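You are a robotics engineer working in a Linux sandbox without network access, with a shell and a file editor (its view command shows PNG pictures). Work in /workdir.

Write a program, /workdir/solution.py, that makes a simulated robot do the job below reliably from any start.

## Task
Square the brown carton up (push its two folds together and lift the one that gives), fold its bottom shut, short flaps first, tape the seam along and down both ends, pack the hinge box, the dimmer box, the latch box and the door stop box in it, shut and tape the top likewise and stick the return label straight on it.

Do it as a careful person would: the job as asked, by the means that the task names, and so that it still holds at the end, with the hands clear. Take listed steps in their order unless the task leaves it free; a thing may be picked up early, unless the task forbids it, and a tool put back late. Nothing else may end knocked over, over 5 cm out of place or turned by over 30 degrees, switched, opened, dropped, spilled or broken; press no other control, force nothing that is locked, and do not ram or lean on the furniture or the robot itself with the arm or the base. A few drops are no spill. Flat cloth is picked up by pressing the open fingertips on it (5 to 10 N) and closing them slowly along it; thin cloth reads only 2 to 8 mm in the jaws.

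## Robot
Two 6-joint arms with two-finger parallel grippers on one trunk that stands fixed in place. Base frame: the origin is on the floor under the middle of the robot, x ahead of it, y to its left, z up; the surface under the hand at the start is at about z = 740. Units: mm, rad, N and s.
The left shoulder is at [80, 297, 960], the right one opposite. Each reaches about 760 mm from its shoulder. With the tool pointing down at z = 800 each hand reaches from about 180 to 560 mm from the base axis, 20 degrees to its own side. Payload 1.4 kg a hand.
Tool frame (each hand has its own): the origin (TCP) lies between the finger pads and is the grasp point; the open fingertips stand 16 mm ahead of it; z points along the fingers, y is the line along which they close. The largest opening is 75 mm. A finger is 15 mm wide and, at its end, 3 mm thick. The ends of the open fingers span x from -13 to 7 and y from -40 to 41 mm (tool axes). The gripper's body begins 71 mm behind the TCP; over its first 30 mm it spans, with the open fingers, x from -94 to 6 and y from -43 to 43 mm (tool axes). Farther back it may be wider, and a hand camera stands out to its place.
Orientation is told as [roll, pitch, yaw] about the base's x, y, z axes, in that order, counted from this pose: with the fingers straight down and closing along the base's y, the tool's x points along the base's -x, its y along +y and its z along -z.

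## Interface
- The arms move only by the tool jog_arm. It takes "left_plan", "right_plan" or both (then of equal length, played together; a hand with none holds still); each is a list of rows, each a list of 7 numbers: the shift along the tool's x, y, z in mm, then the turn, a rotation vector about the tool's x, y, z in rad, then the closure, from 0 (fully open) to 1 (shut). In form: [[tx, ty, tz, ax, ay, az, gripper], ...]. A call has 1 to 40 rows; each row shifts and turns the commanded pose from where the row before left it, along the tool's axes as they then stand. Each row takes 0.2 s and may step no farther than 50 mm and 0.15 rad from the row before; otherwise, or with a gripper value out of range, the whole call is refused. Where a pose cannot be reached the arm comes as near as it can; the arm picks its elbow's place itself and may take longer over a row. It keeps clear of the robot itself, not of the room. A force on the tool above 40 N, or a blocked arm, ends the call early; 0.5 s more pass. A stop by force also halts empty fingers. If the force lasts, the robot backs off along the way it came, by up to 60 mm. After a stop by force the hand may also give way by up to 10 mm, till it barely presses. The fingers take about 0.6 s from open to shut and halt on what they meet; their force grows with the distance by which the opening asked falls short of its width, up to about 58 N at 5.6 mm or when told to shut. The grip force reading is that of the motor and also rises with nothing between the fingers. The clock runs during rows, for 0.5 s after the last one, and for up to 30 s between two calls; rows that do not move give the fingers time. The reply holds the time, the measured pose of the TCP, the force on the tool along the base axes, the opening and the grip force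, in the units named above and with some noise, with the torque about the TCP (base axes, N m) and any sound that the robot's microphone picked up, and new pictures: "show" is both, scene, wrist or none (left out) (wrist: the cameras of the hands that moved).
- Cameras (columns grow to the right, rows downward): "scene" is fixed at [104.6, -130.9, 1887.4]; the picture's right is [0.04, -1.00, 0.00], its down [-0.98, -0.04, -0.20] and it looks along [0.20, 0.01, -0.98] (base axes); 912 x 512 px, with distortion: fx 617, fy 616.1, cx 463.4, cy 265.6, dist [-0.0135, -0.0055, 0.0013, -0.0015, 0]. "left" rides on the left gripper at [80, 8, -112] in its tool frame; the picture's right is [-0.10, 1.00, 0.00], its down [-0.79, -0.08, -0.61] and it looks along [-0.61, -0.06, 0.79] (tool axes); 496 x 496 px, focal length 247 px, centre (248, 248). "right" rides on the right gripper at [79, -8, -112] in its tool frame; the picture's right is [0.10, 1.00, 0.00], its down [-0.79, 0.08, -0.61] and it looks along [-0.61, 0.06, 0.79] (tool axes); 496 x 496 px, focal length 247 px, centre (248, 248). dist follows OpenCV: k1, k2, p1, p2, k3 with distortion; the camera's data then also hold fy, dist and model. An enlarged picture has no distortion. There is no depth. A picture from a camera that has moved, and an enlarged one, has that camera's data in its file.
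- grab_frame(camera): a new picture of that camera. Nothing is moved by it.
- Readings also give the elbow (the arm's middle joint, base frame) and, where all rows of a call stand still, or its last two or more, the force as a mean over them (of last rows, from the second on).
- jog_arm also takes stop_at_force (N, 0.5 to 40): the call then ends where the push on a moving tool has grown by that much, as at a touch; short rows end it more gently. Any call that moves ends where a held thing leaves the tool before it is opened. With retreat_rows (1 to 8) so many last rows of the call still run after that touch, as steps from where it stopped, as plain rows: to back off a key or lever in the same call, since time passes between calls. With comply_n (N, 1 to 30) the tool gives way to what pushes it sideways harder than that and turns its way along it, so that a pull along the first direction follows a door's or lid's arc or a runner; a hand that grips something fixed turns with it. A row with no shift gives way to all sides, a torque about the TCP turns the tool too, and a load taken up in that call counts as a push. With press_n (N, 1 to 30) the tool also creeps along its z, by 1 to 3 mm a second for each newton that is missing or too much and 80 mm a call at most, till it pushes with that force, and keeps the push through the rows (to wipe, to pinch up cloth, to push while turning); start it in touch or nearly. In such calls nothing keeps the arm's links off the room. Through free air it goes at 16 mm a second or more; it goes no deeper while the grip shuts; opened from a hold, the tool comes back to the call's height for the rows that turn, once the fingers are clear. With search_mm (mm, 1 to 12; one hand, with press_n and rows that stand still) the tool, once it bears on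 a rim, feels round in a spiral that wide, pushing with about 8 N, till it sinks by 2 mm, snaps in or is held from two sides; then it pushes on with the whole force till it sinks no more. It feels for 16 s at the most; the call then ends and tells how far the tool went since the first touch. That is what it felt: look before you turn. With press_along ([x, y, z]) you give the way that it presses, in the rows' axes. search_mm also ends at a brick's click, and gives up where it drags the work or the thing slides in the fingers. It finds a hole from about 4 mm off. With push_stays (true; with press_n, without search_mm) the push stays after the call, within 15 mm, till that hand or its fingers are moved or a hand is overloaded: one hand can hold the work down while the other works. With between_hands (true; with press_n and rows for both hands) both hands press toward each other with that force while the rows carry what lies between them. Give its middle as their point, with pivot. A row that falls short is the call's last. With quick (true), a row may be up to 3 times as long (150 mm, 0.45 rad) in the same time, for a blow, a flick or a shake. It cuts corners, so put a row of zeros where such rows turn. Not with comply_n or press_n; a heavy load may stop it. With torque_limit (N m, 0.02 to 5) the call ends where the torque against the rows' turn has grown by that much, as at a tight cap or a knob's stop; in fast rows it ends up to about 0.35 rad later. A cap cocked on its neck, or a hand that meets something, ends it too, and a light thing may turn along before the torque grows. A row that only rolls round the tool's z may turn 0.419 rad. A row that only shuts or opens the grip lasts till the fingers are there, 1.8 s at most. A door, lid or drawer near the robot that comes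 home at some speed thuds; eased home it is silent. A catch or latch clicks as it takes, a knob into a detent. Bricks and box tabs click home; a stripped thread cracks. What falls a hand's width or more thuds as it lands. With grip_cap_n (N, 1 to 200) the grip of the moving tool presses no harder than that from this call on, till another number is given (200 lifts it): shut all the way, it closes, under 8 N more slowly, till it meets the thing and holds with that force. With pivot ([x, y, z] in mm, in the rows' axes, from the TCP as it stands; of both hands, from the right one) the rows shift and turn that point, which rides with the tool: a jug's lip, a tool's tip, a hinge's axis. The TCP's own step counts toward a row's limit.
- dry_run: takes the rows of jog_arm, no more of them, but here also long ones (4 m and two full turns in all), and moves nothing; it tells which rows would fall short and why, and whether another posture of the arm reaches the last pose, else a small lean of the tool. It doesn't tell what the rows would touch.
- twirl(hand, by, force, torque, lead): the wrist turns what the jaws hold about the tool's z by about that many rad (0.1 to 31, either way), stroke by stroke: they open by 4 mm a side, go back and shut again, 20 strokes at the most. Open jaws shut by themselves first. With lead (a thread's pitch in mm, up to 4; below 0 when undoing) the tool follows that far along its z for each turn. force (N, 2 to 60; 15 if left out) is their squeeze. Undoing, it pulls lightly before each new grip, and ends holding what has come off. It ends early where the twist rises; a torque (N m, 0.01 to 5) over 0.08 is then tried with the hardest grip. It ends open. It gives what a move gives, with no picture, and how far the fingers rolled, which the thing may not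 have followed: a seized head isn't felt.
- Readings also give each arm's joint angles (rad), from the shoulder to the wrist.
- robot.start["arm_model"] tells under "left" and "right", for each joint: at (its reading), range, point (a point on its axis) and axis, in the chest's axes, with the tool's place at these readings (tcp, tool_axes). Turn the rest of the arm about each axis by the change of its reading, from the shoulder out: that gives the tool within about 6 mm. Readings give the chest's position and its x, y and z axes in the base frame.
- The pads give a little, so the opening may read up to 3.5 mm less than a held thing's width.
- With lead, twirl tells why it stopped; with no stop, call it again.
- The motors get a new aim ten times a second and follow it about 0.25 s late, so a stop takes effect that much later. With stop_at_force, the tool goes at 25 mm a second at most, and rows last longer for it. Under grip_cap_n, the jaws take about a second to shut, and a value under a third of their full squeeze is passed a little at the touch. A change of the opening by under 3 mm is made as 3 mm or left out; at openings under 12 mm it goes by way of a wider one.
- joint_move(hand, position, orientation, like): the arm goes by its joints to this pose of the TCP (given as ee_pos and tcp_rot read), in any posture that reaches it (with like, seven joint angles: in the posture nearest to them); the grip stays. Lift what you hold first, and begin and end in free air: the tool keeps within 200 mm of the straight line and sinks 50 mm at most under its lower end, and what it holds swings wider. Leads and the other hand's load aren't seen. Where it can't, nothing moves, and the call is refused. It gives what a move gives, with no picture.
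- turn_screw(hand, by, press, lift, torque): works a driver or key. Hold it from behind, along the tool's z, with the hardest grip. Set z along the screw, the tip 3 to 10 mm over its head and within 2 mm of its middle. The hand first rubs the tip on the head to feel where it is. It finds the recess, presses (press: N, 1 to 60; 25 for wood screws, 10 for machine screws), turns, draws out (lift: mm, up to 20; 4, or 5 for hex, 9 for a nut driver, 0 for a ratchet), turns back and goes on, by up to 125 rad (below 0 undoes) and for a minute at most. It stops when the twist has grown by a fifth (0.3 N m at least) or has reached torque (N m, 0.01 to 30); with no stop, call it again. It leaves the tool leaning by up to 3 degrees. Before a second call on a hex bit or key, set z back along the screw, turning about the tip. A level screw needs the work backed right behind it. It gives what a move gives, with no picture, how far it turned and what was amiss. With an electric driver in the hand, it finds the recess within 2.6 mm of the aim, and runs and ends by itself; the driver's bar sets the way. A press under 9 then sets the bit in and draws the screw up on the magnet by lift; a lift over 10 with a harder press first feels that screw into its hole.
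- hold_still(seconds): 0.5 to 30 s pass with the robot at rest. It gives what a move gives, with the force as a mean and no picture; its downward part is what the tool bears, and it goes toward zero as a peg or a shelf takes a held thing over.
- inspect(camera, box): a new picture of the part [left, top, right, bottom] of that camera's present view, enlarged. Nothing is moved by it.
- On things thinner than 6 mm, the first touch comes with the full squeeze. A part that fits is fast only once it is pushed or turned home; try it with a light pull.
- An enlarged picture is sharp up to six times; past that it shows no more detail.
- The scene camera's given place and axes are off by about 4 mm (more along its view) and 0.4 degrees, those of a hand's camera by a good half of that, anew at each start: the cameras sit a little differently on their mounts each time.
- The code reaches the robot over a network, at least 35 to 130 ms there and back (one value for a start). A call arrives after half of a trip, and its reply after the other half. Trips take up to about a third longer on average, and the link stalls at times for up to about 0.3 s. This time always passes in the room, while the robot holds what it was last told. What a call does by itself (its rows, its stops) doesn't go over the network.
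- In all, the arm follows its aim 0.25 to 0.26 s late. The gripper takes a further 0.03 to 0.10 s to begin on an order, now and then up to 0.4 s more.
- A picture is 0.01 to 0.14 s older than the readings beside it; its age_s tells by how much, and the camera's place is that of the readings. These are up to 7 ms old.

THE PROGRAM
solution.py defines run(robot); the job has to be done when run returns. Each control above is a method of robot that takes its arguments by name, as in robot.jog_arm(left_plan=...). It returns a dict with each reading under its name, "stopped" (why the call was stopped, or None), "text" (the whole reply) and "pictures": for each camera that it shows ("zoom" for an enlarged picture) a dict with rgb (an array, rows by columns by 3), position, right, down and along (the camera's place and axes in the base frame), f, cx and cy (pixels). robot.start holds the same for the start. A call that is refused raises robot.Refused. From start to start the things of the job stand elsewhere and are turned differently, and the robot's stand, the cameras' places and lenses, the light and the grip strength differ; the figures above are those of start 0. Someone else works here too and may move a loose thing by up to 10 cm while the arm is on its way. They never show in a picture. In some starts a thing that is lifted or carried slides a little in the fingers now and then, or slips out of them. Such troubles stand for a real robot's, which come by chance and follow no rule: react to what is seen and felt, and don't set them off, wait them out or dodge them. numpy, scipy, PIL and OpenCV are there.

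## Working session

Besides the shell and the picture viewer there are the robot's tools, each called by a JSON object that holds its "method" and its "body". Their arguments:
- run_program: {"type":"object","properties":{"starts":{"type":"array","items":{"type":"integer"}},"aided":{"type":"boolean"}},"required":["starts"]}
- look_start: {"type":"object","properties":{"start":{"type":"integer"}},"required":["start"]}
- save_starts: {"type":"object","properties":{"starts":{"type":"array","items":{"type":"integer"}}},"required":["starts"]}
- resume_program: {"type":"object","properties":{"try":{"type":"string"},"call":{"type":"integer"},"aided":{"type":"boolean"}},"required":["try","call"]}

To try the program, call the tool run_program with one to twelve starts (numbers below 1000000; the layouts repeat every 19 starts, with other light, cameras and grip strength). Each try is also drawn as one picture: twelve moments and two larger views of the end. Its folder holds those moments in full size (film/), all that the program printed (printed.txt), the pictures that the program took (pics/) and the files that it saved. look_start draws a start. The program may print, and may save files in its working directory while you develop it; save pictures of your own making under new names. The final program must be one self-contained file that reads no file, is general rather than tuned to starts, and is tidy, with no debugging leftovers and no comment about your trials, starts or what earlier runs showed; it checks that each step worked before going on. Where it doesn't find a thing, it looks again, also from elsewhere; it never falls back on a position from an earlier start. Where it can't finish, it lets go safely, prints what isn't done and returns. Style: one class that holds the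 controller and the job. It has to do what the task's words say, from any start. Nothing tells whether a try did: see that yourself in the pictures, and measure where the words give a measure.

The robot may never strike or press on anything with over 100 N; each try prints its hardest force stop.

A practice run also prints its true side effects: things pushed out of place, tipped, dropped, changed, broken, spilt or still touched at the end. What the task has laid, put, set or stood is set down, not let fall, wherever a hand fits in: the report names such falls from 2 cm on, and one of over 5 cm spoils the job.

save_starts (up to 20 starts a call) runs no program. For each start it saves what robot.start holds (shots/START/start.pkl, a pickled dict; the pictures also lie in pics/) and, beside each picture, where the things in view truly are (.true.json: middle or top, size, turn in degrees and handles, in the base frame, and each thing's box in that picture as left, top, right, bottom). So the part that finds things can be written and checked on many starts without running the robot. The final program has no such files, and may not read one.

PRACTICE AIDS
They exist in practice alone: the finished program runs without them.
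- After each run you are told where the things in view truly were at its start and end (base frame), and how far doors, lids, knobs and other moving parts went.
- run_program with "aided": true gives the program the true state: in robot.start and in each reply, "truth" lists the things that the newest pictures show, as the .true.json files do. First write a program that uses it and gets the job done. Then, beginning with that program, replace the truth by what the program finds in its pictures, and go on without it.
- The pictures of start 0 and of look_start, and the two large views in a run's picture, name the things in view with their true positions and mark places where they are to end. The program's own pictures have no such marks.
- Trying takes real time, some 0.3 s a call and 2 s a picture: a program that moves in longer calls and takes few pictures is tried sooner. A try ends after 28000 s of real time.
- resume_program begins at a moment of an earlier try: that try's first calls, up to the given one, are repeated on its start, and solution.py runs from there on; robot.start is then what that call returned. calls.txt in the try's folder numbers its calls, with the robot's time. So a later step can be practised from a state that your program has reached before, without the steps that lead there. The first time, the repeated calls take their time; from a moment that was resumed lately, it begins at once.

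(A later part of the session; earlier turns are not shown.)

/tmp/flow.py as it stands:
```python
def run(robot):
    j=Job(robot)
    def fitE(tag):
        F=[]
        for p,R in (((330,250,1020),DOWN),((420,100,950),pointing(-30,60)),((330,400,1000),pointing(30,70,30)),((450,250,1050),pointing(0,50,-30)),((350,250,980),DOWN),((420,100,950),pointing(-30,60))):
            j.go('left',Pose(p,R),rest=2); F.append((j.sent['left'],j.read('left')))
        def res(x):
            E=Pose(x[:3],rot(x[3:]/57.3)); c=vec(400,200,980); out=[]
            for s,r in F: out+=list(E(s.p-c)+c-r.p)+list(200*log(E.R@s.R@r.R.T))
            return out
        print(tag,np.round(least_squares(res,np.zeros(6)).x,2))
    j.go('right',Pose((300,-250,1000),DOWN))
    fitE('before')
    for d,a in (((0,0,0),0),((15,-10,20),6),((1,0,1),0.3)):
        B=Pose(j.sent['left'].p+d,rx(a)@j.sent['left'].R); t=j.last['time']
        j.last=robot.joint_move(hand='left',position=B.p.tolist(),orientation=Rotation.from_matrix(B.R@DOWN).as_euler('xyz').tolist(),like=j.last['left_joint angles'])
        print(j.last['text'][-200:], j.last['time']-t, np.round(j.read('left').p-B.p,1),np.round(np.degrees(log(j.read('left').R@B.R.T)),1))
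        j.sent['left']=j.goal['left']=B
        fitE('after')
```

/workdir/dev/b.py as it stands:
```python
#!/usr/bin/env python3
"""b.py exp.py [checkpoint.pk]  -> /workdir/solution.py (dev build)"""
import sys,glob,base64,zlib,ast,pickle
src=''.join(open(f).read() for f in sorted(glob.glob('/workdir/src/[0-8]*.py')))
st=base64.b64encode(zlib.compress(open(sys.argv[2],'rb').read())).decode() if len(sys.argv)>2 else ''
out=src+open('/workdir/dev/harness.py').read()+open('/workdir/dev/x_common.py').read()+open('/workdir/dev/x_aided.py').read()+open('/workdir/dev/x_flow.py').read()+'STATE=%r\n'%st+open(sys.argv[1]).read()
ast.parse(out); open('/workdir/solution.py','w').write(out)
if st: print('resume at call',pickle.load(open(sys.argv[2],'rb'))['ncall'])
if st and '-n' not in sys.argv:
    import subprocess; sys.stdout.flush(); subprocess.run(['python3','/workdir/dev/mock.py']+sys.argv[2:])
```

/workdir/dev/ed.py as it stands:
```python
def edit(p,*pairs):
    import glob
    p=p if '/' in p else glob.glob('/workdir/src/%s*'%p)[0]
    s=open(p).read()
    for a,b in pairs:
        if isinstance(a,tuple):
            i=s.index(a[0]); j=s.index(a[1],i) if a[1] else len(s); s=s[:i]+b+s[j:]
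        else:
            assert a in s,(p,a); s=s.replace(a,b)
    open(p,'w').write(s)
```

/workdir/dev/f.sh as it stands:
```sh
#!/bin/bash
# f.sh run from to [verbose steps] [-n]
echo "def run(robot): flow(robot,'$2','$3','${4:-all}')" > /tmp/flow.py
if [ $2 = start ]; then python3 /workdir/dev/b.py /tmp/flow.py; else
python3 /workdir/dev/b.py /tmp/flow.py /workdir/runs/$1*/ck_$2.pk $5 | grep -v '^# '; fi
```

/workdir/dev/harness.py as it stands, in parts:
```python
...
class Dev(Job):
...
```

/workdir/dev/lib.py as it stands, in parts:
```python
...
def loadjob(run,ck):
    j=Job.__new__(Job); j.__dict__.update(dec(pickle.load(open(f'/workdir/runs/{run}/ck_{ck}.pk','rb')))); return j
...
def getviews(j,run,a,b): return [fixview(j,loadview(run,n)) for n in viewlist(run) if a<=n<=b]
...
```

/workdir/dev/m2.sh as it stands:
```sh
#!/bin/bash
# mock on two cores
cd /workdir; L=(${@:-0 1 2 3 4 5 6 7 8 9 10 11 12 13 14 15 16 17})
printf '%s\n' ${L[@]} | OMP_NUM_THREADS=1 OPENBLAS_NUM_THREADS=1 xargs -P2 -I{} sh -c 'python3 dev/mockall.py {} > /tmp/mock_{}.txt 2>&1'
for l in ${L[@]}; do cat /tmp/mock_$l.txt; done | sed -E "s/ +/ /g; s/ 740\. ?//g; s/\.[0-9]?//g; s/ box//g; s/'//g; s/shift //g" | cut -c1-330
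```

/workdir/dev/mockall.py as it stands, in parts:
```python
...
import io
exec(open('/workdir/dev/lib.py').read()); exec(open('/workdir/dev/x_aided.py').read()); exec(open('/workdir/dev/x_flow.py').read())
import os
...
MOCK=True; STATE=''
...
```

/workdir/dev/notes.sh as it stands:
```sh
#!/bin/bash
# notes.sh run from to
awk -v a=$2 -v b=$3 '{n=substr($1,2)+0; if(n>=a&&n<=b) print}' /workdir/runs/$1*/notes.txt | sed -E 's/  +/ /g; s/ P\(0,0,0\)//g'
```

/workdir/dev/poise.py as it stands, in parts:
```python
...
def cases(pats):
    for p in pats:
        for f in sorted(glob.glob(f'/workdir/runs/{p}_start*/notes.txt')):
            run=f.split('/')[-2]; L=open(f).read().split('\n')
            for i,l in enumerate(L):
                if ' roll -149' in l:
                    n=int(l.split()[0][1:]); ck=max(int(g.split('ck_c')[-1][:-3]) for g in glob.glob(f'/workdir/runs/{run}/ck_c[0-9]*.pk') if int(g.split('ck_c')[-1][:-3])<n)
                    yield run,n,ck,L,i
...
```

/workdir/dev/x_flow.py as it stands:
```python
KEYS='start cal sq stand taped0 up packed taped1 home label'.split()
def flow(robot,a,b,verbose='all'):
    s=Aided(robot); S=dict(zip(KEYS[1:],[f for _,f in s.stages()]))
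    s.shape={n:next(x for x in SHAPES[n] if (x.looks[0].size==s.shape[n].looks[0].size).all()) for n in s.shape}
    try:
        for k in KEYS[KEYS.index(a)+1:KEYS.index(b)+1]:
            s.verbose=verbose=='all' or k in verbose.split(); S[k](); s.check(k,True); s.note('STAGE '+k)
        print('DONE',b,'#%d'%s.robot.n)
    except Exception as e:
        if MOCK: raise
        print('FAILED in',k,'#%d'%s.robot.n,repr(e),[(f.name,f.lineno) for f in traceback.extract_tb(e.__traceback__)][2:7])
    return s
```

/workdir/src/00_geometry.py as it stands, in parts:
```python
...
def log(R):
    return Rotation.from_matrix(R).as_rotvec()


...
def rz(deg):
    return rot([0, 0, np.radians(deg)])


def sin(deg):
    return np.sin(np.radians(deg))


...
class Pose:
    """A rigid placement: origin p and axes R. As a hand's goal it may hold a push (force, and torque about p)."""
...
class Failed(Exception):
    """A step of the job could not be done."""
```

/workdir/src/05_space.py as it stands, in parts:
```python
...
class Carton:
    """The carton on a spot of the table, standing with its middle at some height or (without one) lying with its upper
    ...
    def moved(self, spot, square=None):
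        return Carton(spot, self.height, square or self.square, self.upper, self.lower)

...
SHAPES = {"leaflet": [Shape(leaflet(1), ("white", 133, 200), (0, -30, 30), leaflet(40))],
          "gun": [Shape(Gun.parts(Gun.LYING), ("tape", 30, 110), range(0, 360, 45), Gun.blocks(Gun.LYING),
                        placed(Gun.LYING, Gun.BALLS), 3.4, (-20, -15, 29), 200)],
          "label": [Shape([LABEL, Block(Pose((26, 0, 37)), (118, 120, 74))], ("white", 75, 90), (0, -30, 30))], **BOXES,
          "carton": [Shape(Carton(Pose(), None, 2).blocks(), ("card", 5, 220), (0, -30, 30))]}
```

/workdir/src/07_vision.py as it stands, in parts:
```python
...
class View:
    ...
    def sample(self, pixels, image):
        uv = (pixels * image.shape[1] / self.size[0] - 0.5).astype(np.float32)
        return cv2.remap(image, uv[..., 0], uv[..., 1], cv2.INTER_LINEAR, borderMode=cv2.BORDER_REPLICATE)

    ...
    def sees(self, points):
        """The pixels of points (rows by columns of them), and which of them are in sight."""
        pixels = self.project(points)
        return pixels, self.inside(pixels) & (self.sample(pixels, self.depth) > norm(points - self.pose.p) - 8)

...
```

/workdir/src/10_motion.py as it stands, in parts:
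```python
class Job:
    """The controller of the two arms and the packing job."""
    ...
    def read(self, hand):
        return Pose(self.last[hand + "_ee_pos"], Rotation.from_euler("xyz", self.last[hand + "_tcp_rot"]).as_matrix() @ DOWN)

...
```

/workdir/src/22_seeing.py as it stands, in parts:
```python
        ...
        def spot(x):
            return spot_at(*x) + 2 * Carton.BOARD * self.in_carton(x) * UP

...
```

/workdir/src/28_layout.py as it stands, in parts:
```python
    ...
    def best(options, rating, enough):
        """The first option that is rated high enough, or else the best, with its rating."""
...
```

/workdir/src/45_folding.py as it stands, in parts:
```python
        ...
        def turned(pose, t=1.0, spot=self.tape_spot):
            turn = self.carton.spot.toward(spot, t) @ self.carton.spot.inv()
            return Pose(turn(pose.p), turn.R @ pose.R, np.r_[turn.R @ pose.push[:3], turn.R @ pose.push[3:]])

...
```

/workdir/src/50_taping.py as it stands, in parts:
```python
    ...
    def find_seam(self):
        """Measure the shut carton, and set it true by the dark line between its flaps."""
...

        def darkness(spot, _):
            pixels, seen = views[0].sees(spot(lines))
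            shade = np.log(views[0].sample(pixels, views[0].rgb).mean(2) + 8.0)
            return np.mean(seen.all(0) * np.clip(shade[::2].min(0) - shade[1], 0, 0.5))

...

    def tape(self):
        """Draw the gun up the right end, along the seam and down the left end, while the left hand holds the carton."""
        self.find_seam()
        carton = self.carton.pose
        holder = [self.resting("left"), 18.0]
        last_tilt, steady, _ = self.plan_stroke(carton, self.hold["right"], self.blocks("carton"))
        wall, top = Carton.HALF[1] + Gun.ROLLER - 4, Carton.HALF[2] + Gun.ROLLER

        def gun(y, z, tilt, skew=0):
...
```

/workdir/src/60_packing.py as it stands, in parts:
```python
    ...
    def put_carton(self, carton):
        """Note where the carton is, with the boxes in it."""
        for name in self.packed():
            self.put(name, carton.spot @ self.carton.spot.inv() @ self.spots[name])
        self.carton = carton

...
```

```bash
cd /workdir && cat > /tmp/a.py <<'EOF'
__name__='x'
exec(open('/workdir/dev/poise.py').read())
for run,n,ck,L,i in cases(['081','083']):
    j=loadjob(run,'c%03d'%ck); j.shape={k:SHAPES[k][0] for k in j.shape}; V=getviews(j,run,ck+1,n); j.views_of=lambda *a:V
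    out=[]; j.note=lambda *a:out.append(a); j.find_seam(); print(run,n,np.round(out[-1][1:],1),end=' | ')
EOF
python3 /tmp/a.py; echo; sed -n 47,60p dev/harness.py; dev/f.sh 0 start label none; dev/m2.sh | grep -E '!!|rror'
```

```text
081_start1 237 [-2.   0.5 30.4] | 081_start1 644 [-4.  -0.5 32.1] | 081_start15 251 [-1.  -0.5 16.1] | 081_start15 334 [ 2.   0.  28.2] | 081_start16 239 [ 6.   1.  12.2] | 081_start16 632 [-14.   7.   0.] | 081_start17 313 [ 4.   1.  21.8] | 081_start2 234 [-14.  -7.   0.] | 081_start2 634 [-14.  -7.   0.] | 081_start3 281 [ 1.   2.5 14. ] | 081_start3 693 [ 3.  -0.5 12.5] | 081_start4 235 [-2.   0.5 21.7] | 081_start4 651 [-4.  -1.5 16. ] | 081_start5 237 [ 4.   0.5 32.3] | 081_start5 697 [ 2.  -1.  32.1] | 081_start7 236 [ 8.   1.5 18.9] | 081_start7 639 [ 4.  -2.  18.6] | 081_start9 232 [ 8.   0.  30.6] | 081_start9 651 [14.  -5.   3.3] | 081_start9 752 [ 2.   0.  24.3] | 083_start15 269 [-1.  -0.5 17.7] | 083_start16 235 [ 5.   1.  11.5] | 083_start16 639 [-13.   -7.    0.1] | 083_start17 236 [ 8.   5.5 19.6] | 083_start3 240 [ 5.   1.  14.9] | 083_start3 634 [ 4.   0.5 15.2] | 083_start8 235 [ 1.   2.  25.8] | 083_start8 626 [-4.  -0.5 25. ] | 083_start9 234 [ 7.  -0.5 35.2] | 083_start9 649 [ 7.  -1.  44.2] | 
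    def note(s,*a):
        s.noted=a
        with open('notes.txt','a') as f, contextlib.redirect_stdout(f):
            s.rep('#%d '%s.robot.n+' '.join(str(np.round(v,1) if not isinstance(v,str) else v) for v in a),end='')
            if (getattr(s,'verbose',0) or a[0].startswith(('TROUBLE','STAGE','pin','turned','away'))) and a[0] not in('search','carton','held','tint') and s.carton: s.snap('n%03d'%s.robot.n,at=s.carton.pose.p); s.ang()
            else: print()
    def choose(s,hand,make,options,blocks,*a,**k):
        t=time.time(); options=list(options); least=k.pop('least',0); o=Job.choose(s,hand,make,options,blocks,*a,least=-999,**k); kk={x:y for x,y in k.items() if x!='what'}; r=s.rate(hand,make(*o),blocks,*a,**kk)
        if r<k.get('enough',15)-3 or MOCK: print('#' if r>=least else '!!',hand,k.get('what'),[round(float(v)) if np.isscalar(v) and not isinstance(v,str) else '.' for v in o],'%.0f (%.1fs)'%(r,time.time()-t))
        if r<least and not MOCK: raise Failed('no room for %s'%k.get('what'))
        return o
    def need(s,*a):
        if not a[0]: s.note('TROUBLE '+a[1]); print('  [%d] %s'%(s.robot.n,a[1]) if not MOCK else '!! '+a[1] if 'room' in a[1] or 'free' in a[1] else '#')
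        if not MOCK: Job.need(*a)
!! File "<string>", line 1783, in tape | File "<string>", line 1776, in find_seam | File "<string>", line 1287, in best | File "<string>", line 1772, in darkness |IndexError: list index out of range |
!! File "<string>", line 1783, in tape | File "<string>", line 1776, in find_seam | File "<string>", line 1287, in best | File "<string>", line 1772, in darkness |IndexError: list index out of range |
!! File "<string>", line 1783, in tape | File "<string>", line 1776, in find_seam | File "<string>", line 1287, in best | File "<string>", line 1772, in darkness |IndexError: list index out of range |
!! File "<string>", line 1783, in tape | File "<string>", line 1776, in find_seam | File "<string>", line 1287, in best | File "<string>", line 1772, in darkness |IndexError: list index out of range |
!! File "<string>", line 1783, in tape | File "<string>", line 1776, in find_seam | File "<string>", line 1287, in best | File "<string>", line 1772, in darkness |IndexError: list index out of range |
!! File "<string>", line 1783, in tape | File "<string>", line 1776, in find_seam | File "<string>", line 1287, in best | File "<string>", line 1772, in darkness |IndexError: list index out of range |
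!! File "<string>", line 1783, in tape | File "<string>", line 1776, in find_seam | File "<string>", line 1287, in best | File "<string>", line 1772, in darkness |IndexError: list index out of range |
!! File "<string>", line 1783, in tape | File "<string>", line 1776, in find_seam | File "<string>", line 1287, in best | File "<string>", line 1772, in darkness |IndexError: list index out of range |
!! File "<string>", line 1783, in tape | File "<string>", line 1776, in find_seam | File "<string>", line 1287, in best | File "<string>", line 1772, in darkness |IndexError: list index out of range |
!! File "<string>", line 1783, in tape | File "<string>", line 1776, in find_seam | File "<string>", line 1287, in best | File "<string>", line 1772, in darkness |IndexError: list index out of range |
!! File "<string>", line 1783, in tape | File "<string>", line 1776, in find_seam | File "<string>", line 1287, in best | File "<string>", line 1772, in darkness |IndexError: list index out of range |
!! File "<string>", line 1783, in tape | File "<string>", line 1776, in find_seam | File "<string>", line 1287, in best | File "<string>", line 1772, in darkness |IndexError: list index out of range |
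!! File "<string>", line 1783, in tape | File "<string>", line 1776, in find_seam | File "<string>", line 1287, in best | File "<string>", line 1772, in darkness |IndexError: list index out of range |
!! File "<string>", line 1783, in tape | File "<string>", line 1776, in find_seam | File "<string>", line 1287, in best | File "<string>", line 1772, in darkness |IndexError: list index out of range |
!! File "<string>", line 1783, in tape | File "<string>", line 1776, in find_seam | File "<string>", line 1287, in best | File "<string>", line 1772, in darkness |IndexError: list index out of range |
!! File "<string>", line 1783, in tape | File "<string>", line 1776, in find_seam | File "<string>", line 1287, in best | File "<string>", line 1772, in darkness |IndexError: list index out of range |
!! File "<string>", line 1783, in tape | File "<string>", line 1776, in find_seam | File "<string>", line 1287, in best | File "<string>", line 1772, in darkness |IndexError: list index out of range |
!! File "<string>", line 1783, in tape | File "<string>", line 1776, in find_seam | File "<string>", line 1287, in best | File "<string>", line 1772, in darkness |IndexError: list index out of range |
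```

```bash
cd /workdir && python3 - <<'EOF'
exec(open('/workdir/dev/ed.py').read())
edit('50', (('''        def darkness(spot, _):''','''    def tape(self):'''),'''        def turned(x, turn):
            return self.carton.spot @ Pose((x + 94 * sin(turn), 0, 0), rz(turn))

        def darkness(change, _):
            pixels, seen = views[0].sees(turned(*change)(lines))
            shade = np.log(views[0].sample(pixels, views[0].rgb).mean(2) + 8.0)
            return np.mean(seen.all(0) * np.clip(shade[::2].min(0) - shade[1], 0, 0.5))

        (x, turn), dark = self.best(product(range(-14, 15), np.arange(-7, 7.5, 0.5)), darkness, 1)
        self.note("seam", x, turn, 100 * dark)
        if dark > 0.06:
            self.put_carton(self.carton.moved(turned(x / 3, turn)))

'''))
open('dev/x_aided.py','a').write('''    def find_seam(s):
        if not MOCK: Job.find_seam(s)
        if s.inject('yaw'): s.put_carton(s.carton.moved(s.carton.spot@Pose((94*sin(-6),0,0),rz(-6))))
    def inject(s,key):
        key=key+('T' if s.carton and s.carton.height==Carton.ON_BOTTOM else 'B')
        if key in INJECT: INJECT.remove(key); print('  INJECT',key,s.robot.n); return True
    def note(s,*a):
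        Dev.note(s,*a)
        if a[0] in ('near','far','push','roll','turned','keel') and s.inject(' '.join(str(v) for v in a[:2])): raise Failed('injected')
INJECT=[]
''')
EOF
tail -22 dev/x_aided.py | head -13
cat > dev/f.sh <<'EOF'
#!/bin/bash
# f.sh run from to [verbose steps] [-n];  INJ="'near 56B','yawT'" injects faults
echo "INJECT[:]=[$INJ]
def run(robot): flow(robot,'$2','$3','${4:-all}')" > /tmp/flow.py
if [ $2 = start ]; then python3 /workdir/dev/b.py /tmp/flow.py; else
python3 /workdir/dev/b.py /tmp/flow.py /workdir/runs/$1*/ck_$2.pk $5 | grep -v '^# '; fi
EOF
cat dev/m2.sh; cat dev/mockall.py | head -30
```

```text
    def labelled(s):
        s.nlab=getattr(s,'nlab',0)+1; return Job.labelled(s) if not MOCK else s.nlab>1
    def span(s): return Job.span(s) if not MOCK else -10*s.robot.n
    def find_all(s,views): Job.find_all(s,views); s.check('found',True)
    def plan_spots(s): Job.plan_spots(s); s.note('spots',*[I([*p.p[:2],p.yaw()]) for p in (s.fold_spot,s.tape_spot,s.pack_spots[0])])
    def still_holds(s,h): return s.carried[h] if MOCK else Job.still_holds(s,h)
    def find_held(s,h):
        if MOCK: return
        s.check('g%03d'%s.robot.n,True)
        try: Job.find_held(s,h)
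        finally:
            if abs(s.noted[1]).max()>9 or s.noted[2]<40: P('  held #%d'%s.robot.n,s.carried[h],*s.noted[1:])
    def find_seam(s):
#!/bin/bash
# mock on two cores
cd /workdir; L=(${@:-0 1 2 3 4 5 6 7 8 9 10 11 12 13 14 15 16 17})
printf '%s\n' ${L[@]} | OMP_NUM_THREADS=1 OPENBLAS_NUM_THREADS=1 xargs -P2 -I{} sh -c 'python3 dev/mockall.py {} > /tmp/mock_{}.txt 2>&1'
for l in ${L[@]}; do cat /tmp/mock_$l.txt; done | sed -E "s/ +/ /g; s/ 740\. ?//g; s/\.[0-9]?//g; s/ box//g; s/'//g; s/shift //g" | cut -c1-330
"""kinematic dry run from the truth or a found-checkpoint: mockall.py layouts..."""
import io
exec(open('/workdir/dev/lib.py').read()); exec(open('/workdir/dev/x_aided.py').read()); exec(open('/workdir/dev/x_flow.py').read())
import os
LOG={}
MOCK=True; STATE=''
class Mock:
    Refused=ValueError
    def __init__(s,st): s.st=st; s.state=dict(st,stopped=None,text='',truth=None); s.start=dict(s.state); s.pose={h:Pose(st[h+'_ee_pos'],Rotation.from_euler('xyz',st[h+'_tcp_rot']).as_matrix()@DOWN) for h in HANDS}
    def jog_arm(s,**k):
        for h in HANDS:
            for r in k.get(h+'_plan',[]): s.pose[h]=s.pose[h]@Pose(r[:3],rot(r[3:6])); s.state[h+'_grip_width']=max(3,75*(1-r[6]))
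            s.state[h+'_ee_pos']=list(s.pose[h].p); s.state[h+'_tcp_rot']=list(Rotation.from_matrix(s.pose[h].R@DOWN).as_euler('xyz'))
        s.state['time']+=.5+.2*max(len(k.get(h+'_plan',[])) for h in HANDS); return dict(s.state)
class M(Aided):
    def views_of(s,*a): return []
    def snap(s,*a,**k): pass
    def survey(s): s.move(**{h:Pose((250,k*500,990),rz(-20*k)@ry(-10)@DOWN) for h,k in SIDE.items()},joints=True)
    def check(s,*a): pass
    def find_all(s,views):
        for n,p in SP.items(): s.put(n,p,SHAPES[n][0])
        s.learn_grey=lambda v:0; Job.find_all(s,[]); s.table=CK['table']; s.offset=CK['offset']; s.goal={h:s.at(h) for h in HANDS}
Aided=M
def fit(views,model,seeds,*a): return vec(seeds[0]),1
for L in sys.argv[1:]:
    fs=[f for f in sorted(glob.glob('/workdir/runs/*/ck_found.pk')) if int(f.split('start')[-1].split('/')[0])%19==int(L)]
    if not fs and L=='8': fs=['/workdir/runs/062_start8/ck_cal.pk']
    if not fs: continue
    CK=dec(pickle.load(open(fs[-1],'rb'))); SP=CK['spots']; d='/tmp/mock/%s'%L; os.makedirs(d,exist_ok=True); os.chdir(d); open('notes.txt','w')
    m=Mock(pickle.load(open('/workdir/shots/%s/start.pkl'%L,'rb'))); o=io.StringIO(); t=time.time()
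```

```bash
cd /workdir && sed -i "s/stopped=None,text=''/stopped=None,text='heard: rip'/" dev/mockall.py dev/mock.py && sed -i "s|^    m=Mock(pickle.load|    INJECT[:]=eval('['+os.environ.get('INJ','')+']')\n    m=Mock(pickle.load|" dev/mockall.py && INJ="'far 80B','far 80T'" dev/m2.sh | grep -E '!!|rror' | head -20; cat /tmp/mock_2.txt | cut -c1-600
```

```text
 !! room right -0 call 161
 !! room right -0 call 174
 !! room right -5 call 162
 !! room right -2 call 293
 !! room right -2 call 161
== 2 991 s, cpu 16 ['spots (455,5,22) (470,80,63) (435,85,18)', 'rest [ 420. -220.  740.] 60.0 6.0', 'label 20 32 [-50  50   0] [15.   5.5 15. ]']
While shutting and taping, injected.
```

```bash
cd /workdir && INJ="'near 68B','yawB','far 80T'" dev/f.sh 0 start label none
```

```text
(no output)
```

{"method": "run_program", "body": {"starts": [2,15,17,5], "aided": true}}

```text
start 2: the program ran to its end; ended at 562 s after 370 calls; force stops 0; side effects: none; picture: runs/085_start2/film.png
truly, at the start (base frame, mm): hinge box middle [350.0, 395.0, 754.0], turned 94.0 degrees; brown carton inside top [479.0, 269.0, 828.0], turned -93.0 degrees; dimmer box middle [431.0, 543.0, 759.0], turned 0.0 degrees; latch box middle [686.0, 470.0, 756.0], turned -144.0 degrees; door stop box middle [557.0, 471.0, 757.0], turned -9.0 degrees; return label middle [524.0, -342.0, 815.0], turned -77.0 degrees; brown carton left bottom flap middle [436.0, 307.0, 749.0], turned to 0.0 degrees (shut 90.0, open 0.0); brown carton right bottom flap middle [424.0, 67.0, 745.0], turned to -0.0 degrees (shut 90.0, open 0.0); brown carton back bottom flap middle [421.0, 102.0, 752.0], turned to 0.0 degrees (shut 90.0, open 0.0); brown carton front bottom flap middle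 [430.0, 272.0, 742.0], turned to 0.0 degrees (shut 90.0, open 0.0); brown carton left wall middle [526.0, 302.0, 749.0], turned to 2.0 degrees (shut 90.0, open 0.0); brown carton right wall middle [513.0, 62.0, 745.0], turned to 2.0 degrees (shut 90.0, open 0.0); brown carton back wall middle [515.0, 97.0, 752.0], turned to 178.0 degrees (shut 90.0, open 0.0); red tape gun middle [519.0, -145.0, 769.0], turned 7.0 degrees; brown carton left top flap middle [615.0, 297.0, 749.0], turned to 0.0 degrees (shut 90.0, open 0.0); brown carton right top flap middle [603.0, 58.0, 745.0], turned to -0.0 degrees (shut 90.0, open 0.0)
truly, at the end (base frame, mm): brown carton middle [373.0, -34.0, 876.0], turned -65.0 degrees; hinge box middle [350.0, 395.0, 754.0], turned 94.0 degrees; brown carton inside top [451.0, 2.0, 921.0], turned -65.0 degrees; dimmer box middle [431.0, 543.0, 759.0], turned 0.0 degrees; latch box middle [686.0, 470.0, 756.0], turned -144.0 degrees; door stop box middle [557.0, 471.0, 757.0], turned -9.0 degrees; return label middle [524.0, -342.0, 815.0], turned -77.0 degrees; brown carton left wall middle [402.0, 110.0, 876.0], turned to 87.8 degrees (shut 90.0, open 0.0); brown carton left bottom flap middle [418.0, 70.0, 924.0], turned to 88.9 degrees (shut 90.0, open 0.0); red tape gun middle [422.0, -254.0, 769.0], turned 60.0 degrees; brown carton right wall middle [504.0, -111.0, 876.0], turned to 87.8 degrees (shut 90.0, open 0.0); brown carton front bottom flap middle [404.0, -20.0, 953.0], turned to 53.1 degrees (shut 90.0, open 0.0); brown carton right bottom flap middle [487.0, -71.0, 924.0], turned to 88.1 degrees (shut 90.0, open 0.0); brown carton back bottom flap middle [519.0, 27.0, 967.0], turned to 20.0 degrees (shut 90.0, open 0.0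); brown carton left top flap middle [402.0, 110.0, 786.0], turned to 0.0 degrees (shut 90.0, open 0.0); label feeder middle [549.0, -336.0, 777.0], turned -77.0 degrees
truly, parts that move: brown carton left bottom flap turns from 90 (shut) to 0 (open) degrees: 0 at the start, -0.1 to 145.1 on the way, 88.9 at the end; brown carton right bottom flap turns from 90 (shut) to 0 (open) degrees: -0 at the start, -0.5 to 130.3 on the way, 88.1 at the end; brown carton back bottom flap turns from 90 (shut) to 0 (open) degrees: 0 at the start, -17.8 to 90.3 on the way, 20 at the end; brown carton front bottom flap turns from 90 (shut) to 0 (open) degrees: 0 at the start, -32.1 to 90.3 on the way, 53.1 at the end; brown carton left wall turns from 90 (shut) to 0 (open) degrees: 2 at the start, 2 to 135 on the way, 87.8 at the end; brown carton right wall turns from 90 (shut) to 0 (open) degrees: 2 at the start, 2 to 135 on the way, 87.8 at the end; brown carton back wall turns from 90 (shut) to 0 (open) degrees: 178 at the start, 45 to 178 on the way, 92.2 at the end; brown carton left top flap turns from 90 (shut) to 0 (open) degrees: 0 at the start, 0 to 0 on the way, 0 at the end
# right the near flap [32, -62, 0] 3 (0.1s)
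  INJECT near 68B 203
While shutting and taping, injected.
  [204] STOP stopped in row 4 (right hand): the held thing left the tool; the commanded pose is now the
  [228] the left hand was held back
While shutting and taping, the left hand was held back.
# right the near flap [32, -62, 0] 3 (0.0s)
  INJECT yawB 289
While shutting and taping, the tape did not stick.
# right the near flap [32, -62, 0] 3 (0.0s)
  [362] a flap was missed
While shutting and taping, a flap was missed.
FAILED in taped0 #370 Failed('shutting and taping did not succeed') [('repeat', 1275)]

start 15: the program ran to its end; ended at 454 s after 290 calls; force stops 0; side effects: none; picture: runs/085_start15/film.png
truly, at the start (base frame, mm): brown carton middle [506.0, 145.0, 742.0], turned -90.0 degrees; hinge box middle [397.0, 365.0, 754.0], turned -91.0 degrees; brown carton inside top [461.0, 145.0, 828.0], turned -90.0 degrees; dimmer box middle [484.0, 365.0, 759.0], turned -92.0 degrees; latch box middle [571.0, 364.0, 756.0], turned -88.0 degrees; door stop box middle [715.0, 397.0, 757.0], turned 93.0 degrees; return label middle [604.0, -381.0, 815.0], turned -90.0 degrees; brown carton back bottom flap middle [411.0, -25.0, 752.0], turned to 0.0 degrees (shut 90.0, open 0.0); brown carton front bottom flap middle [412.0, 145.0, 742.0], turned to 0.0 degrees (shut 90.0, open 0.0); brown carton back wall middle [505.0, -25.0, 752.0], turned to 178.0 degrees (shut 90.0, open 0.0); brown carton left bottom flap middle [416.0, 180.0, 749.0], turned to 0.0 degrees (shut 90.0, open 0.0); brown carton left wall middle [506.0, 180.0, 749.0], turned to 2.0 degrees (shut 90.0, open 0.0); brown carton back top flap middle [599.0, -26.0, 752.0], turned to 0.0 degrees (shut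 90.0, open 0.0); red tape gun middle [523.0, -246.0, 769.0], turned 2.0 degrees; brown carton front top flap middle [600.0, 144.0, 742.0], turned to 0.0 degrees (shut 90.0, open 0.0); brown carton left top flap middle [596.0, 179.0, 749.0], turned to 0.0 degrees (shut 90.0, open 0.0)
truly, at the end (base frame, mm): brown carton middle [383.0, -36.0, 876.0], turned -65.0 degrees; hinge box middle [397.0, 365.0, 754.0], turned -91.0 degrees; brown carton inside top [461.0, 2.0, 921.0], turned -65.0 degrees; dimmer box middle [484.0, 365.0, 759.0], turned -92.0 degrees; latch box middle [571.0, 364.0, 756.0], turned -88.0 degrees; door stop box middle [715.0, 397.0, 757.0], turned 93.0 degrees; return label middle [604.0, -381.0, 815.0], turned -90.0 degrees; brown carton front bottom flap middle [414.0, -21.0, 953.0], turned to 52.8 degrees (shut 90.0, open 0.0); brown carton left wall middle [410.0, 109.0, 876.0], turned to 87.8 degrees (shut 90.0, open 0.0); brown carton right bottom flap middle [498.0, -71.0, 925.0], turned to 88.2 degrees (shut 90.0, open 0.0); brown carton right wall middle [515.0, -111.0, 876.0], turned to 87.8 degrees (shut 90.0, open 0.0); brown carton left bottom flap middle [427.0, 69.0, 924.0], turned to 88.9 degrees (shut 90.0, open 0.0); red tape gun middle [423.0, -295.0, 769.0], turned 60.0 degrees; brown carton left top flap middle [410.0, 109.0, 787.0], turned to -0.0 degrees (shut 90.0, open 0.0); brown carton back bottom flap middle [528.0, 27.0, 967.0], turned to 20.9 degrees (shut 90.0, open 0.0); brown carton right top flap middle [515.0, -111.0, 787.0], turned to 0.2 degrees (shut 90.0, open 0.0)
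truly, parts that move: brown carton back bottom flap turns from 90 (shut) to 0 (open) degrees: 0 at the start, -17.5 to 43.6 on the way, 20.9 at the end; brown carton front bottom flap turns from 90 (shut) to 0 (open) degrees: 0 at the start, -23.4 to 90.3 on the way, 52.8 at the end; brown carton back wall turns from 90 (shut) to 0 (open) degrees: 178 at the start, 45 to 178 on the way, 92.2 at the end; brown carton left bottom flap turns from 90 (shut) to 0 (open) degrees: 0 at the start, -0.2 to 141.3 on the way, 88.9 at the end; brown carton left wall turns from 90 (shut) to 0 (open) degrees: 2 at the start, 2 to 135 on the way, 87.8 at the end; brown carton back top flap turns from 90 (shut) to 0 (open) degrees: 0 at the start, -2.2 to 10.7 on the way, 0.6 at the end; brown carton front top flap turns from 90 (shut) to 0 (open) degrees: 0 at the start, 0 to 6.6 on the way, 1.3 at the end; brown carton left top flap turns from 90 (shut) to 0 (open) degrees: 0 at the start, 0 to 0 on the way, -0 at the end
  INJECT near 68B 206
While shutting and taping, injected.
  !! room right -5.9 call 222
  [232] a flap was missed
While shutting and taping, a flap was missed.
  [257] a flap was missed
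While shutting and taping, a flap was missed.
  [282] a flap was missed
While shutting and taping, a flap was missed.
FAILED in taped0 #290 Failed('shutting and taping did not succeed') [('repeat', 1275)]

start 17: the program ran to its end; ended at 464 s after 289 calls; force stops 0; side effects: none; picture: runs/085_start17/film.png
truly, at the start (base frame, mm): brown carton middle [451.0, 72.0, 742.0], turned -82.0 degrees; hinge box middle [363.0, 297.0, 754.0], turned 87.0 degrees; brown carton inside top [407.0, 65.0, 828.0], turned -82.0 degrees; dimmer box middle [371.0, 443.0, 759.0], turned 97.0 degrees; latch box middle [559.0, 368.0, 756.0], turned 10.0 degrees; door stop box middle [737.0, 332.0, 757.0], turned -80.0 degrees; return label middle [535.0, -480.0, 815.0], turned -90.0 degrees; brown carton back bottom flap middle [382.0, -110.0, 752.0], turned to 0.0 degrees (shut 90.0, open 0.0); brown carton right bottom flap middle [391.0, -144.0, 745.0], turned to -0.0 degrees (shut 90.0, open 0.0); brown carton front bottom flap middle [358.0, 58.0, 742.0], turned to 0.0 degrees (shut 90.0, open 0.0); brown carton left bottom flap middle [357.0, 94.0, 749.0], turned to 0.0 degrees (shut 90.0, open 0.0); brown carton back wall middle [475.0, -96.0, 752.0], turned to 178.0 degrees (shut 90.0, open 0.0); brown carton left wall middle [446.0, 106.0, 749.0], turned to 2.0 degrees (shut 90.0, open 0.0); red tape gun middle [432.0, -290.0, 769.0], turned 4.0 degrees; brown carton left top flap middle [535.0, 119.0, 749.0], turned to 0.0 degrees (shut 90.0, open 0.0); brown carton back top flap middle [568.0, -83.0, 752.0], turned to 0.0 degrees (shut 90.0, open 0.0)
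truly, at the end (base frame, mm): brown carton middle [324.0, -38.0, 876.0], turned -66.0 degrees; hinge box middle [363.0, 297.0, 754.0], turned 87.0 degrees; brown carton inside top [404.0, -4.0, 921.0], turned -66.0 degrees; dimmer box middle [371.0, 443.0, 759.0], turned 97.0 degrees; return label middle [535.0, -480.0, 815.0], turned -90.0 degrees; brown carton left wall middle [356.0, 105.0, 876.0], turned to 87.7 degrees (shut 90.0, open 0.0); brown carton left bottom flap middle [372.0, 65.0, 924.0], turned to 88.9 degrees (shut 90.0, open 0.0); brown carton right bottom flap middle [438.0, -78.0, 925.0], turned to 88.3 degrees (shut 90.0, open 0.0); brown carton front bottom flap middle [356.0, -25.0, 953.0], turned to 53.1 degrees (shut 90.0, open 0.0); brown carton right wall middle [454.0, -119.0, 876.0], turned to 87.7 degrees (shut 90.0, open 0.0); brown carton back bottom flap middle [471.0, 18.0, 967.0], turned to 21.8 degrees (shut 90.0, open 0.0); brown carton left top flap middle [356.0, 105.0, 787.0], turned to -0.0 degrees (shut 90.0, open 0.0); brown carton back wall middle [486.0, 25.0, 876.0], turned to 92.3 degrees (shut 90.0, open 0.0); red tape gun middle [319.0, -332.0, 769.0], turned 39.0 degrees; brown carton right top flap middle [453.0, -119.0, 787.0], turned to 0.1 degrees (shut 90.0, open 0.0); brown carton front top flap middle [325.0, -38.0, 783.0], turned to 0.7 degrees (shut 90.0, open 0.0)
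truly, parts that move: brown carton back bottom flap turns from 90 (shut) to 0 (open) degrees: 0 at the start, -18.1 to 44 on the way, 21.8 at the end; brown carton right bottom flap turns from 90 (shut) to 0 (open) degrees: -0 at the start, -0.5 to 130.2 on the way, 88.3 at the end; brown carton front bottom flap turns from 90 (shut) to 0 (open) degrees: 0 at the start, -24 to 90.3 on the way, 53.1 at the end; brown carton left bottom flap turns from 90 (shut) to 0 (open) degrees: 0 at the start, -0.1 to 141.3 on the way, 88.9 at the end; brown carton back wall turns from 90 (shut) to 0 (open) degrees: 178 at the start, 45 to 178 on the way, 92.3 at the end; brown carton left wall turns from 90 (shut) to 0 (open) degrees: 2 at the start, 2 to 135 on the way, 87.7 at the end; brown carton left top flap turns from 90 (shut) to 0 (open) degrees: 0 at the start, 0 to 0 on the way, -0 at the end; brown carton back top flap turns from 90 (shut) to 0 (open) degrees: 0 at the start, -1.1 to 12.9 on the way, 3.8 at the end
  INJECT near 68B 205
While shutting and taping, injected.
  !! room right -2.2 call 221
  [231] a flap was missed
While shutting and taping, a flap was missed.
  [256] a flap was missed
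While shutting and taping, a flap was missed.
  [281] a flap was missed
While shutting and taping, a flap was missed.
FAILED in taped0 #289 Failed('shutting and taping did not succeed') [('repeat', 1275)]

start 5: the program ran to its end; ended at 498 s after 297 calls; force stops 0; side effects: none; picture: runs/085_start5/film.png
truly, at the start (base frame, mm): hinge box middle [397.0, 406.0, 754.0], turned 146.0 degrees; brown carton inside top [430.0, 221.0, 828.0], turned -101.0 degrees; dimmer box middle [590.0, 495.0, 759.0], turned -67.0 degrees; latch box middle [759.0, 445.0, 756.0], turned 168.0 degrees; door stop box middle [674.0, 348.0, 757.0], turned 130.0 degrees; return label middle [531.0, -358.0, 815.0], turned -101.0 degrees; brown carton back bottom flap middle [350.0, 64.0, 752.0], turned to 0.0 degrees (shut 90.0, open 0.0); brown carton back wall middle [442.0, 46.0, 752.0], turned to 178.0 degrees (shut 90.0, open 0.0); brown carton left bottom flap middle [392.0, 264.0, 749.0], turned to 0.0 degrees (shut 90.0, open 0.0); brown carton front bottom flap middle [382.0, 230.0, 742.0], turned to 0.0 degrees (shut 90.0, open 0.0); brown carton back top flap middle [534.0, 28.0, 752.0], turned to 0.0 degrees (shut 90.0, open 0.0); brown carton left wall middle [481.0, 247.0, 749.0], turned to 2.0 degrees (shut 90.0, open 0.0); red tape gun middle [512.0, -191.0, 769.0], turned -2.0 degrees; brown carton front top flap middle [566.0, 195.0, 742.0], turned to 0.0 degrees (shut 90.0, open 0.0); brown carton left top flap middle [569.0, 230.0, 749.0], turned to 0.0 degrees (shut 90.0, open 0.0)
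truly, at the end (base frame, mm): brown carton middle [333.0, -30.0, 876.0], turned -67.0 degrees; hinge box middle [397.0, 406.0, 754.0], turned 146.0 degrees; brown carton inside top [413.0, 4.0, 921.0], turned -67.0 degrees; dimmer box middle [590.0, 495.0, 759.0], turned -67.0 degrees; latch box middle [759.0, 445.0, 756.0], turned 168.0 degrees; door stop box middle [674.0, 348.0, 757.0], turned 130.0 degrees; return label middle [531.0, -358.0, 815.0], turned -101.0 degrees; brown carton left bottom flap middle [382.0, 73.0, 924.0], turned to 88.9 degrees (shut 90.0, open 0.0); brown carton left wall middle [367.0, 113.0, 876.0], turned to 87.7 degrees (shut 90.0, open 0.0); brown carton right bottom flap middle [446.0, -71.0, 924.0], turned to 88.3 degrees (shut 90.0, open 0.0); brown carton right wall middle [461.0, -111.0, 876.0], turned to 87.7 degrees (shut 90.0, open 0.0); brown carton front bottom flap middle [365.0, -16.0, 953.0], turned to 53.2 degrees (shut 90.0, open 0.0); brown carton back bottom flap middle [480.0, 25.0, 967.0], turned to 22.8 degrees (shut 90.0, open 0.0); brown carton left top flap middle [367.0, 113.0, 786.0], turned to -0.0 degrees (shut 90.0, open 0.0); brown carton back wall middle [495.0, 31.0, 876.0], turned to 92.3 degrees (shut 90.0, open 0.0); red tape gun middle [412.0, -258.0, 769.0], turned 59.0 degrees
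truly, parts that move: brown carton back bottom flap turns from 90 (shut) to 0 (open) degrees: 0 at the start, -16.8 to 43.7 on the way, 22.8 at the end; brown carton back wall turns from 90 (shut) to 0 (open) degrees: 178 at the start, 45 to 178 on the way, 92.3 at the end; brown carton left bottom flap turns from 90 (shut) to 0 (open) degrees: 0 at the start, -0.1 to 145.4 on the way, 88.9 at the end; brown carton front bottom flap turns from 90 (shut) to 0 (open) degrees: 0 at the start, -24.8 to 90.3 on the way, 53.2 at the end; brown carton back top flap turns from 90 (shut) to 0 (open) degrees: 0 at the start, -0.7 to 12.3 on the way, 4.5 at the end; brown carton left wall turns from 90 (shut) to 0 (open) degrees: 2 at the start, 2 to 135 on the way, 87.7 at the end; brown carton front top flap turns from 90 (shut) to 0 (open) degrees: 0 at the start, -1.7 to 5.1 on the way, 0.3 at the end; brown carton left top flap turns from 90 (shut) to 0 (open) degrees: 0 at the start, 0 to 0 on the way, -0 at the end
  INJECT near 68B 205
While shutting and taping, injected.
  [231] a flap was missed
While shutting and taping, a flap was missed.
  [264] a flap was missed
While shutting and taping, a flap was missed.
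  [289] a flap was missed
While shutting and taping, a flap was missed.
FAILED in taped0 #297 Failed('shutting and taping did not succeed') [('repeat', 1275)]
```

```bash
cd /workdir && dev/notes.sh 085_start17 196 232 | cut -c1-190; echo; dev/notes.sh 085_start2 196 335 | grep -v " carton [0-9]\|tint\|search" | cut -c1-170 | awk '!/roll/ || NR%2' | head -90
```

```text
#198 near 0 |l e(-2,-2,-3) P(-2,-2,-6) w3 |r e(0,-4,2) P(1,2,0) w60
#199 near 8 |l e(-1,0,-3) P(-2,-3,-6) w3 |r e(1,-5,3) P(2,3,-1) w58
#200 near 16 |l e(-1,1,-3) P(-2,-3,-5) w3 |r e(1,-6,3) P(2,5,-2) w58
#201 near 26 |l e(-2,2,-3) P(-2,-3,-5) w3 |r e(3,-6,3) P(2,6,-4) w54
#202 near 36 |l e(-1,3,-3) P(-2,-4,-5) w3 |r e(5,-3,3) P(2,8,-6) w51
#203 near 46 |l e(-1,3,-3) P(-2,-4,-4) w3 |r e(9,4,-1) P(2,8,-8) w48
#204 near 56 |l e(-1,4,-3) P(-2,-4,-4) w3 |r e(7,4,-3) P(1,7,-9) w45
#205 near 68 |l e(-2,3,-3) P(-2,-3,-3) w3 |r e(5,3,-3) P(-1,5,-9) w42
#213 carton 0 [460.4 -2.3 63.1 89.9] 68.2 |l e(1,1,-2) w75 |r e(2,-5,1) w75
#213 carton #213 (460,-2,63) sq89 sc68 err(6,4,2,1) (87,78,23,34) (0,0,2,0)
#222 keel |l e(-4,-4,-3) w3 |r e(3,0,16) w0
#223 keel |l e(-5,-4,-3) w3 |r e(6,1,4) P(0,1,-5) w0
#224 keel |l e(-5,-4,-3) w3 |r e(5,1,6) P(-1,1,-6) w0
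#225 keel |l e(-5,-4,-3) w3 |r e(4,1,6) P(-1,1,-7) w0
#226 far |l e(-5,-5,0) P(-1,0,-6) w3 |r e(-1,-1,4) P(-1,1,-7) w0
#230 TROUBLE a flap was missed |l e(-5,-4,-2) P(-1,0,-6) w3 |r e(-1,-3,0) w0 Bbf=40 fbf=52 ftf=2 lbf=88 lw=87 rbf=88 (329,-33,876) -70.0

#196 near 0 |l e(-4,-2,-4) P(-1,-3,-6) w3 |r e(2,-3,-2) P(1,2,0) w60
#197 near 8 |l e(-3,1,-4) P(0,-3,-6) w3 |r e(3,-2,0) P(1,3,0) w58
#198 near 16 |l e(-2,3,-4) P(0,-3,-6) w3 |r e(4,-4,2) P(1,4,-1) w58
#199 near 26 |l e(-1,4,-4) P(0,-4,-5) w3 |r e(4,-5,4) P(1,5,-2) w54
#200 near 36 |l e(-1,4,-4) P(-1,-4,-5) w3 |r e(6,-4,6) P(1,6,-4) w51
#201 near 46 |l e(-2,8,-4) P(-1,-5,-4) w3 |r e(-11,-7,-15) P(1,7,-6) w48
#202 near 56 |l e(-2,10,-4) P(-1,-5,-4) w3 |r e(-11,-10,-7) P(2,7,-6) w46
#203 near 68 |l e(-3,13,-4) P(-1,-5,-3) w3 |r e(-13,-11,5) P(2,7,-7) w44
#214 carton #214 (478,113,77) sq89 sc68 err(-1,5,-2,2) (79,88,23,2) (0,0,0,0)
#223 keel |l e(24,34,0) w4 |r e(-7,-19,67) w0
#224 keel |l e(31,37,0) w4 |r e(4,-15,72) P(1,3,-6) w0
#225 keel |l e(31,37,0) w4 |r e(4,-15,72) P(1,3,-7) w0
#226 keel |l e(31,37,0) w4 |r e(4,-15,73) P(1,3,-7) w0
#227 far |l e(33,78,17) P(-1,0,-6) w18 |r e(-10,-9,70) P(1,3,-7) w0
#227 TROUBLE the left hand was held back |l e(33,78,17) P(-1,0,-6) w18 |r e(-10,-9,70) P(1,3,-7) w0 Bbf=10 fbf=9 ftf=-21 lbf=77 lw=90 rbf=75 (395,38,872) -64.0
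#236 carton #236 (469,69,23) sq89 sc51 err(-11,-4,-3,0) (76,76,10,3) (0,0,0,0)
#244 keel |l e(0,1,-2) w3 |r e(2,-1,7) w0
#245 keel |l e(0,1,-2) w3 |r e(0,-1,0) P(0,1,-3) w0
#246 keel |l e(0,1,-2) w3 |r e(0,-2,-3) P(0,1,-4) w0
#247 keel |l e(0,1,-2) w3 |r e(0,-2,-3) P(0,1,-4) w0
#248 far |l e(-1,2,-4) P(-1,0,-6) w3 |r e(-2,-2,-5) P(0,1,-4) w0
#253 turned |l e(-3,1,-4) P(0,-1,-6) w3 |r e(-1,-2,7) w3 Bbf=42 Btf=7 fbf=-31 lbf=84 lw=87 rbf=88 (417,13,876) -28.0
#256 near 0 |l e(-4,1,-4) P(-1,-3,-6) w3 |r e(2,-2,-1) P(1,2,0) w60
#257 near 8 |l e(-4,2,-5) P(-1,-3,-6) w3 |r e(3,-4,0) P(1,3,0) w57
#258 near 16 |l e(-3,2,-5) P(0,-4,-6) w3 |r e(3,-6,2) P(1,4,-1) w57
#259 near 26 |l e(-4,4,-5) P(0,-4,-5) w3 |r e(5,-6,2) P(2,5,-3) w54
#260 near 36 |l e(-3,5,-5) P(0,-5,-5) w3 |r e(7,-4,5) P(1,6,-4) w51
#261 near 46 |l e(-3,5,-5) P(0,-5,-4) w3 |r e(8,0,3) P(1,7,-6) w48
#262 near 56 |l e(-3,5,-4) P(1,-5,-4) w3 |r e(9,4,3) P(0,6,-7) w48
#263 near 68 |l e(-3,3,-4) P(1,-5,-4) w3 |r e(6,5,-5) P(-2,4,-8) w43
#264 near 80 |l e(-2,1,-3) P(2,-4,-3) w3 |r e(2,0,-7) P(-3,2,-7) w40
#265 near 90 |l e(-2,1,-3) P(3,-3,-3) w3 |r e(0,-1,2) P(-4,0,-6) w36
#266 near 90 |l e(-2,2,-3) P(3,-3,-3) w3 |r e(0,-1,2) P(-4,1,-7) w36
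#269 far 42 |l e(-2,2,-5) P(-2,-3,-6) w3 |r e(0,3,1) P(1,2,-13) w0
#270 far 46 |l e(-2,2,-5) P(-2,-3,-6) w20 |r e(0,2,1) P(1,2,-13) w0
#271 far 52 |l e(-1,4,-3) P(-2,-3,-5) w28 |r e(0,1,1) P(1,1,-13) w0
#272 far 60 |l e(-1,4,-3) P(-2,-3,-5) w36 |r e(1,0,1) P(0,0,-13) w0
#273 far 70 |l e(0,5,-2) P(-2,-2,-5) w42 |r e(0,-1,0) P(0,0,-13) w0
#274 far 80 |l e(0,2,-1) P(-2,-2,-4) w46 |r e(0,-1,0) P(0,0,-13) w0
#275 far 90 |l e(0,3,2) P(-1,-2,-4) w46 |r e(-1,-1,1) P(0,-1,-13) w0
#276 far 90 |l e(0,3,2) P(-1,-2,-5) w46 |r e(0,-2,0) P(0,0,-13) w0
#278 pin |l e(-3,6,-5) P(0,0,-18) w46 |r e(0,-1,2) w0 Bbf=90 Btf=6 fbf=90 lbf=90 lw=87 rbf=90 (426,15,876) -25.0
#289 carton #289 (456,85,63) sq89 sc78 err(-10,5,-2,2) (90,90,90,90) (0,0,0,0)
#289 seam 2 2.0 27.4 |l e(-3,6,-5) P(0,0,-18) w46 |r e(-2,1,-5) w22
#293 held [-3.3 -0. 0.9 1.9 -1.6 -0. ] 72.7 |l e(-3,6,-5) P(0,0,-18) w46 |r e(-3,0,-11) w22
#295 roll -140.5 6 [ -1. -138.9 -1.6] |l e(0,0,-3) P(0,0,-18) w46 |r e(-2,0,-8) P(0,0,1) w22
#297 roll -132.5 6 [ -1.2 -134.1 6.2] |l e(0,0,-2) P(1,-1,-18) w46 |r e(1,-2,0) P(-2,0,2) w22
#299 roll -131.5 6 [ 0.4 -129.1 6.7] |l e(0,0,-3) P(3,-2,-18) w46 |r e(-2,2,1) P(-6,3,2) w22
#301 roll -131.5 24 [ 3.5 -130.3 27. ] |l e(1,0,-2) P(2,-2,-18) w46 |r e(1,4,3) P(-6,3,2) w22
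#303 roll -131.5 39 [ 0.9 -128.8 39.5] |l e(-1,1,-3) P(2,-2,-18) w46 |r e(-2,2,1) P(-6,2,2) w22
#303 silent 0 |l e(-1,1,-3) P(2,-2,-18) w46 |r e(-2,2,1) P(-6,2,2) w22
#304 roll -140.5 39 [ 0.6 -140.9 43.4] |l e(0,0,-2) P(0,0,-18) w46 |r e(1,0,4) P(-1,-1,2) w22
#306 roll -136.5 6 [ -4.7 -135.4 3.6] |l e(0,0,-3) P(0,-1,-18) w46 |r e(-3,-3,-2) P(0,0,1) w22
#308 roll -131.5 6 [ -0.6 -129.9 3.7] |l e(1,0,-3) P(2,-2,-18) w46 |r e(-2,0,-2) P(-4,3,1) w22
#310 roll -131.5 15 [ 1.5 -129.3 14.5] |l e(1,0,-2) P(2,-2,-18) w46 |r e(-1,2,-1) P(-5,3,2) w22
#312 roll -131.5 33 [ 2.1 -128.8 34.9] |l e(0,0,-2) P(2,-2,-18) w46 |r e(-1,3,2) P(-5,3,3) w22
#313 silent 5 |l e(0,0,-3) P(2,-2,-18) w46 |r e(-2,2,2) P(-6,3,2) w22
#315 roll -140.5 6 [ -2.5 -137.9 -0.4] |l e(0,0,-3) P(0,-1,-18) w46 |r e(-4,-1,-6) P(0,0,1) w22
#317 roll -132.5 6 [ -0.1 -134.4 7.4] |l e(0,1,-3) P(1,-1,-18) w46 |r e(2,-1,1) P(-2,1,2) w22
#319 roll -131.5 6 [ 0.4 -130.3 6.2] |l e(1,1,-3) P(2,-2,-18) w46 |r e(-1,1,0) P(-6,3,1) w22
#321 roll -131.5 24 [ 1.8 -131. 23.5] |l e(0,0,-3) P(2,-2,-18) w46 |r e(0,2,0) P(-6,3,2) w22
#323 roll -131.5 39 [ 1.2 -130.9 40.3] |l e(0,0,-4) P(2,-2,-18) w46 |r e(0,1,1) P(-6,2,3) w22
#323 silent -5 |l e(0,0,-4) P(2,-2,-18) w46 |r e(0,1,1) P(-6,2,3) w22
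#324 roll -140.5 39 [ -2.6 -138.3 40.9] |l e(-1,0,-4) P(-1,-1,-18) w46 |r e(-3,-1,2) P(-1,-1,2) w22
#331 held [ 0.9 0.8 2.3 -0.8 2.3 0.5] 73.0 |l e(1,0,-2) w46 |r e(-3,-2,-5) w22
#335 down [ 1. -0.2 4. ] |l e(1,0,-2) w46 |r e(-2,-3,-2) w22
```

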